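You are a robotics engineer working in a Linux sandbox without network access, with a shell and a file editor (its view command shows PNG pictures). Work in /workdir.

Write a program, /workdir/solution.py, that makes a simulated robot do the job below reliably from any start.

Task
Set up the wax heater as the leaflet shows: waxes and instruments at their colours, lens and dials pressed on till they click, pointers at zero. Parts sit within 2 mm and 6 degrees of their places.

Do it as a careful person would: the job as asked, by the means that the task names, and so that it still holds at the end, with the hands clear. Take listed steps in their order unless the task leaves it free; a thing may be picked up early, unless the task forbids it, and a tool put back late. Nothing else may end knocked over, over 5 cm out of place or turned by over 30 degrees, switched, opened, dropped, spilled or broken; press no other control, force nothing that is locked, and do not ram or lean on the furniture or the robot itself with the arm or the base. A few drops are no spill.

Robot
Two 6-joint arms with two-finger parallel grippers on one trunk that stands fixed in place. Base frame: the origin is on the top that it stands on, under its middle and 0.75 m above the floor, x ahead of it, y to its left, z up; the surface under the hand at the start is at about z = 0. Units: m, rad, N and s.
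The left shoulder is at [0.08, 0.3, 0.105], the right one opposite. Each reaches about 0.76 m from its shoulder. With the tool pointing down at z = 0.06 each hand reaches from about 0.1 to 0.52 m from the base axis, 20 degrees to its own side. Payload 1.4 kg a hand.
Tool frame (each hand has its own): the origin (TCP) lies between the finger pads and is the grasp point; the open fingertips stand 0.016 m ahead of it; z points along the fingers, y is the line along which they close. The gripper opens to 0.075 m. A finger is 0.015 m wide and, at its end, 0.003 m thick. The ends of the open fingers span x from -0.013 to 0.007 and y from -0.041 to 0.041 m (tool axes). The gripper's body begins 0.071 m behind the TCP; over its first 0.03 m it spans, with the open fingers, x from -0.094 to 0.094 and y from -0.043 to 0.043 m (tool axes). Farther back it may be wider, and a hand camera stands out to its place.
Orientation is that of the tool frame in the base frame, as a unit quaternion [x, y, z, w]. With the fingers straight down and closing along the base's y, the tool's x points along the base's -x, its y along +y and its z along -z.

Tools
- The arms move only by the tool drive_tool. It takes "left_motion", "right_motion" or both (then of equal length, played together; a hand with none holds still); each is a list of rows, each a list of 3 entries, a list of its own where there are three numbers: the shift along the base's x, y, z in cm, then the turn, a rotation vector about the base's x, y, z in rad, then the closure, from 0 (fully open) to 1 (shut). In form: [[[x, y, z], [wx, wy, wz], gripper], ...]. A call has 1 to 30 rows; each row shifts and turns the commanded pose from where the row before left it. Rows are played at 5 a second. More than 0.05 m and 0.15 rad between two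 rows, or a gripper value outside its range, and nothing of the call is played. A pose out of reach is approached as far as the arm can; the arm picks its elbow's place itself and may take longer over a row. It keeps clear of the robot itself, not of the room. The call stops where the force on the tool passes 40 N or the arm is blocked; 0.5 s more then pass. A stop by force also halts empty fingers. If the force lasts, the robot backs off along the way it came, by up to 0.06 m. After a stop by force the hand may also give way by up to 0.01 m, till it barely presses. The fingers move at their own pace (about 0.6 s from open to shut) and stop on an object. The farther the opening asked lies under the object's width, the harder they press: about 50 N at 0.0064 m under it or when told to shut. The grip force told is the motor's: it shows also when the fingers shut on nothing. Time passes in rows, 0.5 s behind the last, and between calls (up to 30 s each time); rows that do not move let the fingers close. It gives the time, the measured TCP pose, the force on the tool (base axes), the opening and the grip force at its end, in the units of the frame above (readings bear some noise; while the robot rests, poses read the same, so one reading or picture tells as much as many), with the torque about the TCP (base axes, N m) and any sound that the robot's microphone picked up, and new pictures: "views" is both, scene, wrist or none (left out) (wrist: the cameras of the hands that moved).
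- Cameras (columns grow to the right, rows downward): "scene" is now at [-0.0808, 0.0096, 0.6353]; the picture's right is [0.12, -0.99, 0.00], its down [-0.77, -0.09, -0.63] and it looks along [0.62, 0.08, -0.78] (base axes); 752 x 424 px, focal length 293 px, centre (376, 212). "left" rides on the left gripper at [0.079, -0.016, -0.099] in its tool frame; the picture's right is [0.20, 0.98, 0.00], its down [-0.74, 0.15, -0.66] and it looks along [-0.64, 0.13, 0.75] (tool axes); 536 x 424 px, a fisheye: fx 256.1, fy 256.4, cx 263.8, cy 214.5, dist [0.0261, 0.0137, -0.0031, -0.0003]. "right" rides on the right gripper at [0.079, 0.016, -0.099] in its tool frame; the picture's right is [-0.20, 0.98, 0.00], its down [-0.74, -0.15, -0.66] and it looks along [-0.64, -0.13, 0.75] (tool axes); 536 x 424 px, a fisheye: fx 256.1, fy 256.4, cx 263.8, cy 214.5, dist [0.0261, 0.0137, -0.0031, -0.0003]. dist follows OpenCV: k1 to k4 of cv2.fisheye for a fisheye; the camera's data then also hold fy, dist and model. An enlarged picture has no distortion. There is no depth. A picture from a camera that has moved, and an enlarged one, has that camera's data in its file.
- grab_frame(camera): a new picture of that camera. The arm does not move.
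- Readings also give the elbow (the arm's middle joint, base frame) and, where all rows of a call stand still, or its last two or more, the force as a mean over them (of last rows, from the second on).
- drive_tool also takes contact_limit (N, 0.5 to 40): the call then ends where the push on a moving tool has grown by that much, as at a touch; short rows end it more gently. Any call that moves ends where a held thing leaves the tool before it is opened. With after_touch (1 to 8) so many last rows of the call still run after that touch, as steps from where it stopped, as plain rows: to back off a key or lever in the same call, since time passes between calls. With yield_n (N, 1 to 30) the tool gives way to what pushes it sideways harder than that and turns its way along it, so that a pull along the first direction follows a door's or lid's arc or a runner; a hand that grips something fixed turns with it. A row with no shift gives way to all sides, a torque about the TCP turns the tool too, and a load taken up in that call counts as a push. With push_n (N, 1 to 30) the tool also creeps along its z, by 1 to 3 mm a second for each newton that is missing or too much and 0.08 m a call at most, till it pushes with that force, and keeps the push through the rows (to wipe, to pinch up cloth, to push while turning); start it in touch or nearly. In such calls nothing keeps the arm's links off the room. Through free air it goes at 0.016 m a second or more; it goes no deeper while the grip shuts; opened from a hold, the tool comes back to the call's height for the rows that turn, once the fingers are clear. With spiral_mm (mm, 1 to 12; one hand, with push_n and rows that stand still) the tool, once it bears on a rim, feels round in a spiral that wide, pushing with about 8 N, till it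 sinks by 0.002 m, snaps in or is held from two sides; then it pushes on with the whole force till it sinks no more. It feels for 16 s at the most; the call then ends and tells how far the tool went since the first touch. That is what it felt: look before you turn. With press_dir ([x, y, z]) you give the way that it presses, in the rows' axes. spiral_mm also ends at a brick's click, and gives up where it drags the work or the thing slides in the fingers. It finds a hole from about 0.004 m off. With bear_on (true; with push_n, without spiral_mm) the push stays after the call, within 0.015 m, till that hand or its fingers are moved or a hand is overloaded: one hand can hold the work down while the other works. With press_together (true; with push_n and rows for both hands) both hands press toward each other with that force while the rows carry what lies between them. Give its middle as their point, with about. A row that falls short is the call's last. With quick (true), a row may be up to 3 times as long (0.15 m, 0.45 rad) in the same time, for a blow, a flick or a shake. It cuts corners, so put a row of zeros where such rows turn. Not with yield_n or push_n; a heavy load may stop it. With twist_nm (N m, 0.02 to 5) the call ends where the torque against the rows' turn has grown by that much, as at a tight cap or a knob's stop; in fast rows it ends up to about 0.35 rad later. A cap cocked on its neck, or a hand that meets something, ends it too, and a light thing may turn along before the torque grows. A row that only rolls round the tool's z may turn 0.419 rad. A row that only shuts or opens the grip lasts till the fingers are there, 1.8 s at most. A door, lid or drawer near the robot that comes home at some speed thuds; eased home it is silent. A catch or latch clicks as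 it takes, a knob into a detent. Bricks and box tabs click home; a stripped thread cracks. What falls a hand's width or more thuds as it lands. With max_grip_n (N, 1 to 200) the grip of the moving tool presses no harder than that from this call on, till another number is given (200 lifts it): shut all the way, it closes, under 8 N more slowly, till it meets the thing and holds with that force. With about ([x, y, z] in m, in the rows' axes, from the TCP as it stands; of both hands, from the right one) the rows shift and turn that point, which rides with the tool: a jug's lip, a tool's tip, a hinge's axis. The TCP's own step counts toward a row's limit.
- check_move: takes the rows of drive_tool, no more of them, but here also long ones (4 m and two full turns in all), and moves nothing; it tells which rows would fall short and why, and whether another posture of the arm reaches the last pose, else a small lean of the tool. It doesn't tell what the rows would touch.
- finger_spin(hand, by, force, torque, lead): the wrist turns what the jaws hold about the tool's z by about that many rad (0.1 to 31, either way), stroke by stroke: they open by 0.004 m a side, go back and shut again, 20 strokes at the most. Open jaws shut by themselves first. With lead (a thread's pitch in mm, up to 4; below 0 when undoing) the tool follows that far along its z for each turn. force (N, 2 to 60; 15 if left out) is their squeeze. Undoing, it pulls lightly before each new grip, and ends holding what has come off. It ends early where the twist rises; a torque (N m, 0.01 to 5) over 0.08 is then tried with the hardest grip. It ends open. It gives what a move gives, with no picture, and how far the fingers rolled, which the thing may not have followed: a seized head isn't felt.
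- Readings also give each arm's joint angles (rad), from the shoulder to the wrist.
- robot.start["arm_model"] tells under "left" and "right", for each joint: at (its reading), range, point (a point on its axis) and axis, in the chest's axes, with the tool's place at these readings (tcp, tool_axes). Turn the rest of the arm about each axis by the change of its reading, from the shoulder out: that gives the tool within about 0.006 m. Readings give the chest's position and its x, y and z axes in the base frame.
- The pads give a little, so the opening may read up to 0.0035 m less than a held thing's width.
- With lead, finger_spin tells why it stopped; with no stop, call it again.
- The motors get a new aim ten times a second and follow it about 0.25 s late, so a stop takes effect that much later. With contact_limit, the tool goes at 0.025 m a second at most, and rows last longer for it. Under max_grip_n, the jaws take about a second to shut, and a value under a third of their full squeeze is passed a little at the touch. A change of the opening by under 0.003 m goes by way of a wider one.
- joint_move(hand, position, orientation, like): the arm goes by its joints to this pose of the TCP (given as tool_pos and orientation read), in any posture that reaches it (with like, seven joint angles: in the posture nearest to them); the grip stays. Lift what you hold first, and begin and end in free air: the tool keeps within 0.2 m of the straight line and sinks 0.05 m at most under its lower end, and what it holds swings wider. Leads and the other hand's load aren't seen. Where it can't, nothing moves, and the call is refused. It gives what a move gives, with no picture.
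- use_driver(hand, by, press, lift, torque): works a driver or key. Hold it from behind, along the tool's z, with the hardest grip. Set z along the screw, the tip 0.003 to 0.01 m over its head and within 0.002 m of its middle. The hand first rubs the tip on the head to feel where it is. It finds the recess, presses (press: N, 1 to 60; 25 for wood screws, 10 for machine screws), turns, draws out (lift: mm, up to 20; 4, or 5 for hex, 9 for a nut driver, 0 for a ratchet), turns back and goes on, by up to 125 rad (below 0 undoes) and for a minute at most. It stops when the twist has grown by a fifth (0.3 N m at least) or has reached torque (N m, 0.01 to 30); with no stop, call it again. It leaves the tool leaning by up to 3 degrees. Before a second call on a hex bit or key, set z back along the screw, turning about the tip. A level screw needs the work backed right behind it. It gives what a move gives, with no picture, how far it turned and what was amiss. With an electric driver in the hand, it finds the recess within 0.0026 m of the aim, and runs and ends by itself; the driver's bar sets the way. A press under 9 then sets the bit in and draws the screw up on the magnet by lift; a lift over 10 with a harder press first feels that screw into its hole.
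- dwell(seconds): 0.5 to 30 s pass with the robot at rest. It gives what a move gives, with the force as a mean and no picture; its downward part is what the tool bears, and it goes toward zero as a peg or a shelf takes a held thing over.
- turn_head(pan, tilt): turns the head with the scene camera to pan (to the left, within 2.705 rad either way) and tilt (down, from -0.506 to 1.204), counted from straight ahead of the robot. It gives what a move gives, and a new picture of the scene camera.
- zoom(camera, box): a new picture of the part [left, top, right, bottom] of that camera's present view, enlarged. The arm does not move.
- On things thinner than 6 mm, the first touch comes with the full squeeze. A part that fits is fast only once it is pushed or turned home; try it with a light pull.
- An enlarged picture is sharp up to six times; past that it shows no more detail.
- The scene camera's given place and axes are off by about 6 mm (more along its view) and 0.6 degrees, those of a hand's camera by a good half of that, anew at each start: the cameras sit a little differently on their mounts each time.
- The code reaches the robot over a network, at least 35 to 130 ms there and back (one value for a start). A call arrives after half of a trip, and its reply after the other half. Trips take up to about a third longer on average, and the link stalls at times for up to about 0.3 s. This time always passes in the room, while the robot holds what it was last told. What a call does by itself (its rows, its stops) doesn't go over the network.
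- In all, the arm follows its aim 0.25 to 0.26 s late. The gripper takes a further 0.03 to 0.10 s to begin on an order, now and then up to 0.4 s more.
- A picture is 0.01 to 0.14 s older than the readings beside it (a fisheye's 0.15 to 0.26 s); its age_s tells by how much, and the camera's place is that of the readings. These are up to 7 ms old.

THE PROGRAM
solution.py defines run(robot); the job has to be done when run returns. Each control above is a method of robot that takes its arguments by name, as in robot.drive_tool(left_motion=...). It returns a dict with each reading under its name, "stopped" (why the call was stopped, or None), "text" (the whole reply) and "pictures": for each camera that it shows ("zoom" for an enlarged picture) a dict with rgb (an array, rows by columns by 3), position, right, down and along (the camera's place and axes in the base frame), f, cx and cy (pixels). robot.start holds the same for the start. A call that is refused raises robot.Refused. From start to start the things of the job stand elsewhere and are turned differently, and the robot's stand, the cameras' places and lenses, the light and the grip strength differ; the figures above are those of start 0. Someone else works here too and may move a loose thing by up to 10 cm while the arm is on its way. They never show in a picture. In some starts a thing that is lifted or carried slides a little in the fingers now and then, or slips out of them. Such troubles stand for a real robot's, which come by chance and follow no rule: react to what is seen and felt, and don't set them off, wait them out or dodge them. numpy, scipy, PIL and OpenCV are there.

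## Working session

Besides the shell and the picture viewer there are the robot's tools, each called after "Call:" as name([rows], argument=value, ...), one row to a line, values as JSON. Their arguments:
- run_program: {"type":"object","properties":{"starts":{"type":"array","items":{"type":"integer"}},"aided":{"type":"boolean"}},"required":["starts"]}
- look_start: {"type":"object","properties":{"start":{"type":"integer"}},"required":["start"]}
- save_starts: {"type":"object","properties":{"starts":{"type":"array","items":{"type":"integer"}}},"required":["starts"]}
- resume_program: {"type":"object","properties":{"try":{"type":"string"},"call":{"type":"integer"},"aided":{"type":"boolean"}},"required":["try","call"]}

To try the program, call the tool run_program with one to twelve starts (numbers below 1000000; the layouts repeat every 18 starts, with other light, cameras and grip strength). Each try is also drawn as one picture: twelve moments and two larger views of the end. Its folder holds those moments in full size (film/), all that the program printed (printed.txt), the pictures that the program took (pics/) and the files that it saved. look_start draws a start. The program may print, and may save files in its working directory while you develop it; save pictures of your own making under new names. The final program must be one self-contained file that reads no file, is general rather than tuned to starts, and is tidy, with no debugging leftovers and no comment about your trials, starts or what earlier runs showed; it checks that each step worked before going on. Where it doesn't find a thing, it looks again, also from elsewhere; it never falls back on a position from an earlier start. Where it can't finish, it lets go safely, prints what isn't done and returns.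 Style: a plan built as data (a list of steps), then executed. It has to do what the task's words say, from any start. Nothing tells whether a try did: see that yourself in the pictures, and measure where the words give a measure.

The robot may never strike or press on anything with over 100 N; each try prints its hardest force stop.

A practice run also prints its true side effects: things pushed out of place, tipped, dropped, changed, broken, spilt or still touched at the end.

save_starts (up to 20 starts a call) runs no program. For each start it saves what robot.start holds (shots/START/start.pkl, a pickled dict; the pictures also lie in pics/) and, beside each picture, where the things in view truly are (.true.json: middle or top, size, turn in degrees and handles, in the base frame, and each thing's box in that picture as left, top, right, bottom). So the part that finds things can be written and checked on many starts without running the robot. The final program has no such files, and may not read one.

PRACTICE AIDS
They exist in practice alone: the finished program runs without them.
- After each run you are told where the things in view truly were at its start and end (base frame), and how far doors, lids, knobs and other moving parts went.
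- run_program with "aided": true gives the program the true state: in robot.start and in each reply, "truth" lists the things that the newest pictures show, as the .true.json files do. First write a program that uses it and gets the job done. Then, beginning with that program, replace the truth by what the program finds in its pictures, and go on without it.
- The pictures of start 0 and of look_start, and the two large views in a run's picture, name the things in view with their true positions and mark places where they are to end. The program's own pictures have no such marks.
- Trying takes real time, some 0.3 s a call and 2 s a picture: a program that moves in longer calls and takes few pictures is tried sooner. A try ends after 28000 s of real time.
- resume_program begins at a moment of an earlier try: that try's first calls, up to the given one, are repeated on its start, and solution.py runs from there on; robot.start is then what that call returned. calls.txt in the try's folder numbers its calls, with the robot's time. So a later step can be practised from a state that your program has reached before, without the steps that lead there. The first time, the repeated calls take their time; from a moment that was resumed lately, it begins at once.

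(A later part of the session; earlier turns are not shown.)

```bash
cd /workdir && ls && cat mk.sh && wc src/*.py
```

```text
aimerr.py
dump
ed.py
endpics.py
ev.py
g.npy
g8.npy
g9.npy
getv.py
guard.npz
guard.pkl
holderr.py
lab.py
lib.py
lint.py
load.py
meas.py
mk.sh
mock.py
old
pics
probe.pkl
py.py
replay.py
runs
shots
show.py
solution.py
src
src_v1
src_v2
src_v3
src_v4
src_v5
src_v6
src_v7
src_v8
src_v9
start0
strip.py
t_base.py
t_c.py
t_cal.py
t_cen.py
t_drag.py
t_drop.py
t_f.py
t_far.py
t_first.py
t_guard.py
t_guard10.py
t_guard2.py
t_guard3.py
t_guard4.py
t_guard5.py
t_guard6.py
t_guard7.py
t_guard8.py
t_guard9.py
t_hold.py
t_lean.py
t_lean2.py
t_lean3.py
t_lens.py
t_near.py
t_origin.py
t_plan.py
t_plug.py
t_plug2.py
t_pots.py
t_reg.py
t_seat.py
t_slide.py
t_survey.py
t_wax.py
t_wax2.py
t_x.py
tile.py
cd /workdir; [ $# = 0 ] && set plan motion sight job
cat $(for f in kin cam fit turned shapes parts survey space arm "$@" dev; do echo src/$f.py; done) > solution.py
   203   1282  10689 src/arm.py
    91    514   4188 src/cam.py
    41    177   1802 src/dev.py
    31    100   1954 src/e1.py
    28     96   1760 src/e10.py
    24     86   1333 src/e11.py
    57    184   3308 src/e2.py
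    79    259   5105 src/e3.py
    45    114   2663 src/e4.py
    23     81   1467 src/e5.py
    20     50   1262 src/e6.py
    27     97   1690 src/e7.py
    56    155   3530 src/e8.py
    14     34    679 src/e9.py
    34     87   1727 src/eh.py
    27    181   1355 src/faults.py
   158   1220   8528 src/fit.py
    51    301   2460 src/heater.py
   353   2021  18045 src/job.py
   154    822   5688 src/kin.py
   132    647   5722 src/motion.py
    92    789   5409 src/parts.py
   300   2478  17113 src/plan.py
   148    964   7011 src/shapes.py
   305   2281  18725 src/sight.py
   120   1019   6939 src/space.py
   335   2418  18333 src/survey.py
    64    492   3771 src/turned.py
  3012  18949 162256 total
```

```bash
cd /workdir && sh mk.sh && python3 -c "import solution" && wc solution.py && cat src/job.py
```

```text
  2496  17124 131963 solution.py


# ---------------------------------------------------------------- the job
class Step:
    """One part to its seat, in the heater's axes. entry: how far above the seat it first meets anything;
    drop: how far above the seat it is let go; click: whether it is pressed home."""

    def __init__(self, name, kind, seat, entry, drop=0.0, click=False):
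        self.name, self.kind, self.seat, self.entry, self.drop, self.click = name, kind, Pose(seat), entry, drop, click


def make_plan():
    floor = DECK - WELL_DEPTH
    wells = list(zip(WAXES, WELL_X, PLUGS))
    return ([Step(f'pot in the {c} well', POT, (x, WELL_Y, floor), WELL_DEPTH) for c, x, _ in wells]
            + [Step(f'{c} wax in its pot', plug, (x, WELL_Y, floor + 0.004), 0.034, drop=0.018) for c, x, plug in wells]
            + [Step(f'lid on the {c} wax', LID, (x, WELL_Y, floor + 0.032), 0.006) for c, x, _ in wells]
            + [Step('lens on the lamp', LENS, STUB, 0.006, click=True)]
            + [Step(f'{side} dial at zero', DIAL, shaft, 0.009, click=True) for side, shaft in zip(('left', 'right'), SHAFTS)]
            + [Step('stand in its frame', STAND, (0, FRAME_Y, DECK), 0.005)]
            + [Step(f'{k.colour} instrument in its ring', k, (x, FRAME_Y, DECK + 0.006), 0.024) for k, x in zip(INSTRUMENTS, RING_X)])


NUDGES = np.array([(0, 0, 0), (1.3, 0, 0), (-1.3, 0, 0), (0, 1.3, 0), (0, -1.3, 0), (2.6, 0, 0), (-2.6, 0, 0)]) / 1000
MOST_CARRIES, MOST_STROKES = 14, 10


class Job(Watcher):
    """Carries out a plan. is_stale: whether something is no longer where it was last seen; attempt: the move being begun;
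    is_centred: for each wax that was seen to, whether it lies in the middle of its pot."""

    def __init__(self, robot):
        super().__init__(robot)
        self.is_stale, self.attempt, self.is_centred = False, None, {}

    def choose(self, step, parts):
        """The easiest move that brings one of these parts toward the step's seat, or None."""
        seat = self.room.heater @ step.seat
        parts = sorted(parts, key=lambda p: np.linalg.norm(p.middle - seat.p) + (p.score < SURE))
        best = None
        for licence, good_enough in enumerate((5, 8, 20)):
            for part in parts:
                if best is None or best.cost > good_enough:
                    move = plan_move(self.arms, self.room, part, seat, step.drop, licence, self.allows)
                    best = move if move and (best is None or move.cost < best.cost) else best
        if best is None:
            return None
        say(' move', best.arm.hand, best.cost, 'last' if best.is_last else 'relay', best.part.pose.p * 1000, best.span * 1000, [int(np.degrees(np.arccos(min(1, -T.up[2])))) for T in (best.tool, best.goal @ best.hold.inv)])
        return best

    def confirm(self, part, arm=None):
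        if not self.is_there(part, arm):
            self.lose(part.middle)
            raise Trouble(f'no {part.kind.name} where it was seen')

    def approach(self, step):
        """Takes a hand over a part for the step, till its camera shows the part where the move expects it; gives the move."""
        room, kind = self.room, step.kind
        parts = [p for p in room.loose if p.kind is kind]
        move = self.choose(step, parts)
        for _ in range(6):
            if move is None:
                for part in parts:
                    self.confirm(part)
                move = self.choose(step, parts)
            if move is None:
                self.lose(parts[0].middle)
                raise Trouble(f'no way to reach the {kind.name}')
            arm, part, before, self.attempt = move.arm, move.part, move.part.pose, move
            self.hover(arm, move.tool, move.rise)
            self.spread_to(arm, move.span + (0.03 if guard_gap(arm.hand, arm.motors(), move.span + 0.03) > 0.01 else 2 * GAP))
            is_above = self.locate(arm, part)
            if not is_above:
                self.confirm(part, arm)
            shift = np.linalg.norm(part.middle - before @ kind.middle) + 0.04 * np.linalg.norm(part.pose.minus(before)[3:])
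            is_free = np.isfinite(efforts(arm, stack([move.tool]), move.span, room.solids(part), give=0.0015)[0])
            if shift > 0.015 or not (is_free and self.allows(arm, move.tool, move.span, 0)):
                move = self.choose(step, [part]) or self.choose(step, parts)
            elif shift < 0.006:
                if not is_above:
                    self.hover(arm, move.tool, move.rise)
                return move
        raise Trouble(f'the {kind.name} does not stay in place')

    def pick(self, step):
        move, room, kind = self.approach(step), self.room, step.kind
        arm, part, tool = move.arm, move.part, move.tool
        ways = stack([raised(tool, h) for h in (0, 0.015, 0.03)])
        room_left = {gap: min(clearance(ways, hand_balls(arm.hand, move.span + 2 * gap), room.solids(part)).min(),
                              guard_gap(arm.hand, arm.solve(ways), move.span + 2 * gap).min() - 0.007) for gap in (0.015, 0.009, GAP)}
        gap = next(g for g, left in room_left.items() if left > min(0.005, room_left[GAP] - 0.0003))
        self.spread_to(arm, move.span + 2 * gap)
        self.check(arm.follow(self.line(arm, raised(tool, move.rise - 0.015))))
        self.settle(arm, tool)
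        move.hold = Pose((arm.tool().inv @ tool @ PADS.p - PADS.p) * [1, 0, 1]) @ move.hold
        self.open_to(arm, 0, FIRM_GRIP_FORCE if step.click else GRIP_FORCE)
        self.held, move.taken = move, move.hold
        say('  gripped', arm.reading('grip_width') * 1000, arm.reading('grip_force'))
        if not self.holds():
            self.held = None
            self.open_to(arm, max(move.span, arm.reading('grip_width')) + 2 * gap)
            raise Trouble(f'the {kind.name} is not in the hand')
        room.loose.remove(part)
        self.attempt = None
        self.check(self.withdraw(arm))

    def aim(self, poses, slack=0.0):
        """Makes that one of these poses the held part's goal which is easiest to reach; tells whether there is one."""
        move = self.held
        tools = stack(poses) @ move.hold.inv
        cost = efforts(move.arm, tools, move.width, self.room.solids(), slack, 0.0015)
        cost += 3 * np.linalg.norm((tools.R - (move.goal @ move.hold.inv).R) / 2, axis=(1, 2))
        cost += 20 * np.linalg.norm(stack(poses).p - move.goal.p, axis=1)
        if np.isfinite(cost.min()):
            move.goal = poses[cost.argmin()]
        return np.isfinite(cost.min())

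    def aim_at_seat(self, step, heater):
        seat, move = heater @ step.seat, self.held
        if step.kind in PLUGS and move.goal.up[2] < 0:
            seat = seat @ Pose(Z * step.kind.height, rot(X * np.pi))
        if step.kind in (DIAL, STAND):
            return self.aim([seat])
        now = heading_of(seat.R.T @ move.goal.R)
        return self.aim([seat @ Pose(Z * 0, rot(Z * (now + a))) for a in np.arange(48) * np.pi / 24], step.drop and step.entry - 0.01)

    def let_go(self):
        move, self.held = self.held, None
        move.arm.follow([move.arm.motors()], pace=0.01)
        self.open_to(move.arm, move.width + 0.008)
        self.withdraw(move.arm, rise_over(move.arm.tool(), move.part.kind, move.arm.tool() @ move.hold))

    def aim_at_table(self):
        """Makes a free place on the table the held part's goal, flat if it can be; gives from how high it has to be let go."""
        move, room = self.held, self.room
        now, kind = move.arm.tool() @ move.hold, move.part.kind
        spots = free_spots(room, move.part, now.p * [1, 1, 0])
        for axes in (kind.settled(now.R), tool_axes(0, 0.2) @ move.hold.R):
            poses = [kind.resting(spot, rot(Z * a) @ axes, room.level(spot)) for spot in spots for a in np.arange(12) * np.pi / 6]
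            for slack in (0.002, 0.008, 0.016):
                if poses and self.aim(poses, slack):
                    return slack
        raise Trouble('no room to set it down')

    def set_down(self):
        """Sets the held part down on the table: at its goal if that is one, else wherever there is room."""
        move, room = self.held, self.room
        arm, kind = move.arm, move.part.kind
        slack = 0.002 if not move.is_last and self.aim([move.goal], 0.002) else self.aim_at_table()
        self.hover(arm, move.goal @ move.hold.inv, 0.03 + slack)
        self.see_hold()
        self.check(arm.follow(self.line(arm, (move.goal @ move.hold.inv).moved(Z * (slack - 0.006))), pace=0.012))
        middle = arm.tool() @ move.hold @ kind.middle
        self.let_go()
        if kind in INSTRUMENTS and move.goal.up[2] > 0.5:
            return self.lose(middle)
        room.loose.append(Part(kind, kind.resting(middle, kind.settled(move.goal.R), room.level(middle))))
        room.loose[-1].failures = move.part.failures + [move] * move.is_last

    def insert(self, step):
        """Lowers the held part from just above its entry; tells whether it went home."""
        move = self.held
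        arm = move.arm

        def height():
            say('  down', (arm.tool() @ move.hold).minus(move.goal) * 1000, arm.reading('wrist_force'), self.link.heard)
            return (arm.tool() @ move.hold).minus(move.goal)[2]

        self.link.heard = ''
        self.shift(arm, -Z * (height() - step.entry + 0.009))
        if step.click:
            left = height()
            home = arm.solve(arm.tool().moved(-Z * min(left, 0.002)))
            for force in (6, 10, 15, 22) if left < step.entry - 0.0015 else (6,):
                if 'snap' not in self.link.heard:
                    self.check(arm.follow([arm.pushing(home, move.goal.p, -Z * force)], pace=0.008))
                    say('  pressed', force, height())
            return 'snap' in self.link.heard
        left = height()
        if step.entry > 0.01 and left < step.entry - 0.0025:
            self.shift(arm, -Z * (left - (step.drop or -0.003)))
            left = height()
        if step.drop and left < step.drop + 0.002:
            self.settle(arm, (move.goal @ move.hold.inv).moved(Z * step.drop), 0.0006, SHAKE[4:])
        return left < (step.entry - 0.007 if step.drop else 0.003)

    def put(self, step):
        """Brings the held part to the step's seat; tells whether it was let go there."""
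        move, room = self.held, self.room
        arm = move.arm

        def over(lift, nudge=Z * 0):
            tool = move.goal @ move.hold.inv
            return tool.moved(Z * (step.entry + lift) + flat(tool).R @ nudge)

        def is_aimed():
            heater, _ = self.see_heater(arm, move.goal.p * [1, 1, 0] + Z * DECK)
            keep('aim', arm.hand, list(STOCK).index(step.kind), heater, arm.tool() @ move.hold)
            return self.aim_at_seat(step, heater)

        if not self.aim_at_seat(step, room.heater):
            return False
        for nudge in NUDGES:
            for _ in range(3):
                self.hover(arm, over(0), 0.025)
                self.see_hold()
                if not is_aimed():
                    return False
                if np.linalg.norm(over(0).minus(arm.tool()) * [1, 1, 0, 0.05, 0.05, 0.05]) < 0.01:
                    break
            self.settle(arm, over(0.006, nudge), 0.002)
            if not is_aimed():
                return False
            self.settle(arm, over(0.003, nudge), 0.0007)
            if self.insert(step):
                self.link.heard = ''
                self.let_go()
                if step.click and 'pop' in self.link.heard:
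                    room.loose.append(Part(step.kind, move.goal.moved(Z * step.entry)))
                else:
                    room.done.append(step)
                    self.review([step], arm)
                return True
            self.check(arm.follow([arm.motors()] + self.line(arm, over(0.012)), pace=0.01))
        return False

    def drag(self, place, off, way):
        """Bears lightly with the shut fingertips on a wax that lies so far off its place, and draws them along a level way."""
        (tools, tipping), above = bearings(off), WAX_DEPTH + 0.004
        costs = np.array([efforts(arm, tools.moved(self.room.heater @ place), 0, self.room.solids(), above, 0.0015)
                          + tipping + 0.5 * np.linalg.norm(tools.R - arm.tool().R, axis=(1, 2)) for arm in self.arms])
        self.check(np.isinf(costs.min()) and 'out of reach')
        arm, tool = self.arms[costs.min(1).argmin()], tools[costs.min(0).argmin()]
        self.hover(arm, tool.moved(self.room.heater @ place), above + 0.02)
        self.open_to(arm, 0)
        heater, _ = self.see_heater(arm, self.room.heater @ place * [1, 1, 0] + Z * DECK)
        self.settle(arm, tool.moved(heater @ place + Z * above))
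        self.shift(arm, -Z * (above + 0.004), 0.005)
        goal = arm.tool().p + way
        for _ in range(8):
            left = (goal - arm.tool().p) * [1, 1, 0]
            if left @ unit(way) > 0.0005:
                self.shift(arm, left + unit(way) * 0.0005)
        self.check(arm.follow([arm.motors(), arm.solve(raised(arm.tool(), above))], pace=0.006))
        self.withdraw(arm, 0.04)

    def centre(self, step):
        """Draws a wax that has landed off the middle of its pot toward it; tells whether it is near enough.
        A stroke is longer than the way by what is lost in the give of the hand and the pot."""
        place, off, spare = step.seat @ (Z * step.kind.height), None, 0.0
        for strokes_left in range(MOST_STROKES, -1, -1):
            try:
                before, off = off, self.see_wax(place)
                if np.linalg.norm(off) < 0.0012 or not strokes_left:
                    return np.linalg.norm(off) < 0.002
                spare = np.clip(spare + (0.0008 if before is None or off @ before > 0 else -0.0008), 0, 0.003)
                self.drag(place, off, -off - unit(off) * spare)
            except Trouble as trouble:
                self.recover(trouble)
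        return False

    def lose(self, point):
        self.loss, self.is_stale = point, True

    def recover(self, trouble):
        """Brings the hand into free air. A part that has left it is lost; one that has turned in it is to be set down."""
        print('Setback:', trouble)
        say('TROUBLE', trouble)
        arm = self.busy
        if self.attempt:
            self.attempt.part.failures.append(self.attempt)
            self.attempt = None
        if arm is None:
            return
        if self.held and not self.holds():
            if arm.reading('grip_width') > 0.005:
                self.held.width, self.held.is_last = arm.reading('grip_width') + 0.001, False
                self.held.goal = arm.tool() @ self.held.hold
            else:
                self.held = None
                self.lose(arm.tool().p)
        if clearance(stack([arm.tool()]), hand_balls(arm.hand, 0.04), self.room.solids())[0] < 0.025:
            self.withdraw(arm)

    def take_stock(self, plan, kind):
        """Looks for all that is not in its place, a part of this kind first of all: it may have fallen into a seat."""
        self.is_stale = False
        self.survey()
        if self.loss is not None and np.linalg.norm((self.loss - self.room.heater.p)[:2]) < 0.17:
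            open_seats = [s for s in plan if s.kind is kind and not s.click and s not in self.room.done and self.room.missing()[kind] > 0]
            if open_seats or self.room.on_show():
                self.review(self.room.on_show() + open_seats)
        self.sweep([kind])

    def carry(self, plan, step):
        """Brings a part for the step to its seat, or a stage nearer."""
        if self.held and self.held.part.kind is not step.kind:
            return self.set_down()
        if step in self.room.done:
            self.is_centred[step] = self.centre(step)
            return None
        if not self.held and (self.is_stale or not any(p.kind is step.kind for p in self.room.loose)):
            return self.take_stock(plan, step.kind)
        if not self.held:
            self.pick(step)
        self.held.tries += 1
        if not (self.held.is_last and self.held.tries <= 2 and self.put(step)):
            self.set_down()

    def work(self, plan):
        """Does the first step that is not done, again and again, till a last look finds all in place."""
        carries = {step: 0 for step in plan + [None]}
        while True:
            step = next((s for s in plan if s not in self.room.done or s.kind in PLUGS and s not in self.is_centred), None)
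            carries[step] += 1
            if carries[step] > MOST_CARRIES:
                raise Trouble(f'gave up on the {step.name}' if step else 'no last look at the heater')
            say('STEP', step and step.name, self.link.last['clock'])
            try:
                if step:
                    self.carry(plan, step)
                    continue
                self.review(self.room.on_show())
                if len(self.room.done) == len(plan):
                    return
            except Trouble as trouble:
                self.recover(trouble)

    def finish(self):
        """Sets down what is held, at the worst straight below the hand, and draws the hands back."""
        for attempt in range(5):
            try:
                if self.held and attempt < 3:
                    self.set_down()
                elif self.held:
                    arm = self.held.arm
                    arm.follow(self.line(arm, Pose(arm.tool().p * [1, 1, 0], arm.tool().R)), contact_limit=6)
                    self.let_go()
                return self.park()
            except Trouble as trouble:
                self.recover(trouble)


def run(robot):
    job, plan = Job(robot), make_plan()
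    try:
        job.start_up()
        job.work(plan)
    except (Trouble, robot.Refused) as trouble:
        print('Stopped:', trouble)
    job.finish()
    left = [step.name for step in plan if step not in job.room.done or not job.is_centred.get(step, True)]
    print('Not done: ' + ', '.join(left) if left else 'The wax heater is set up.')
```

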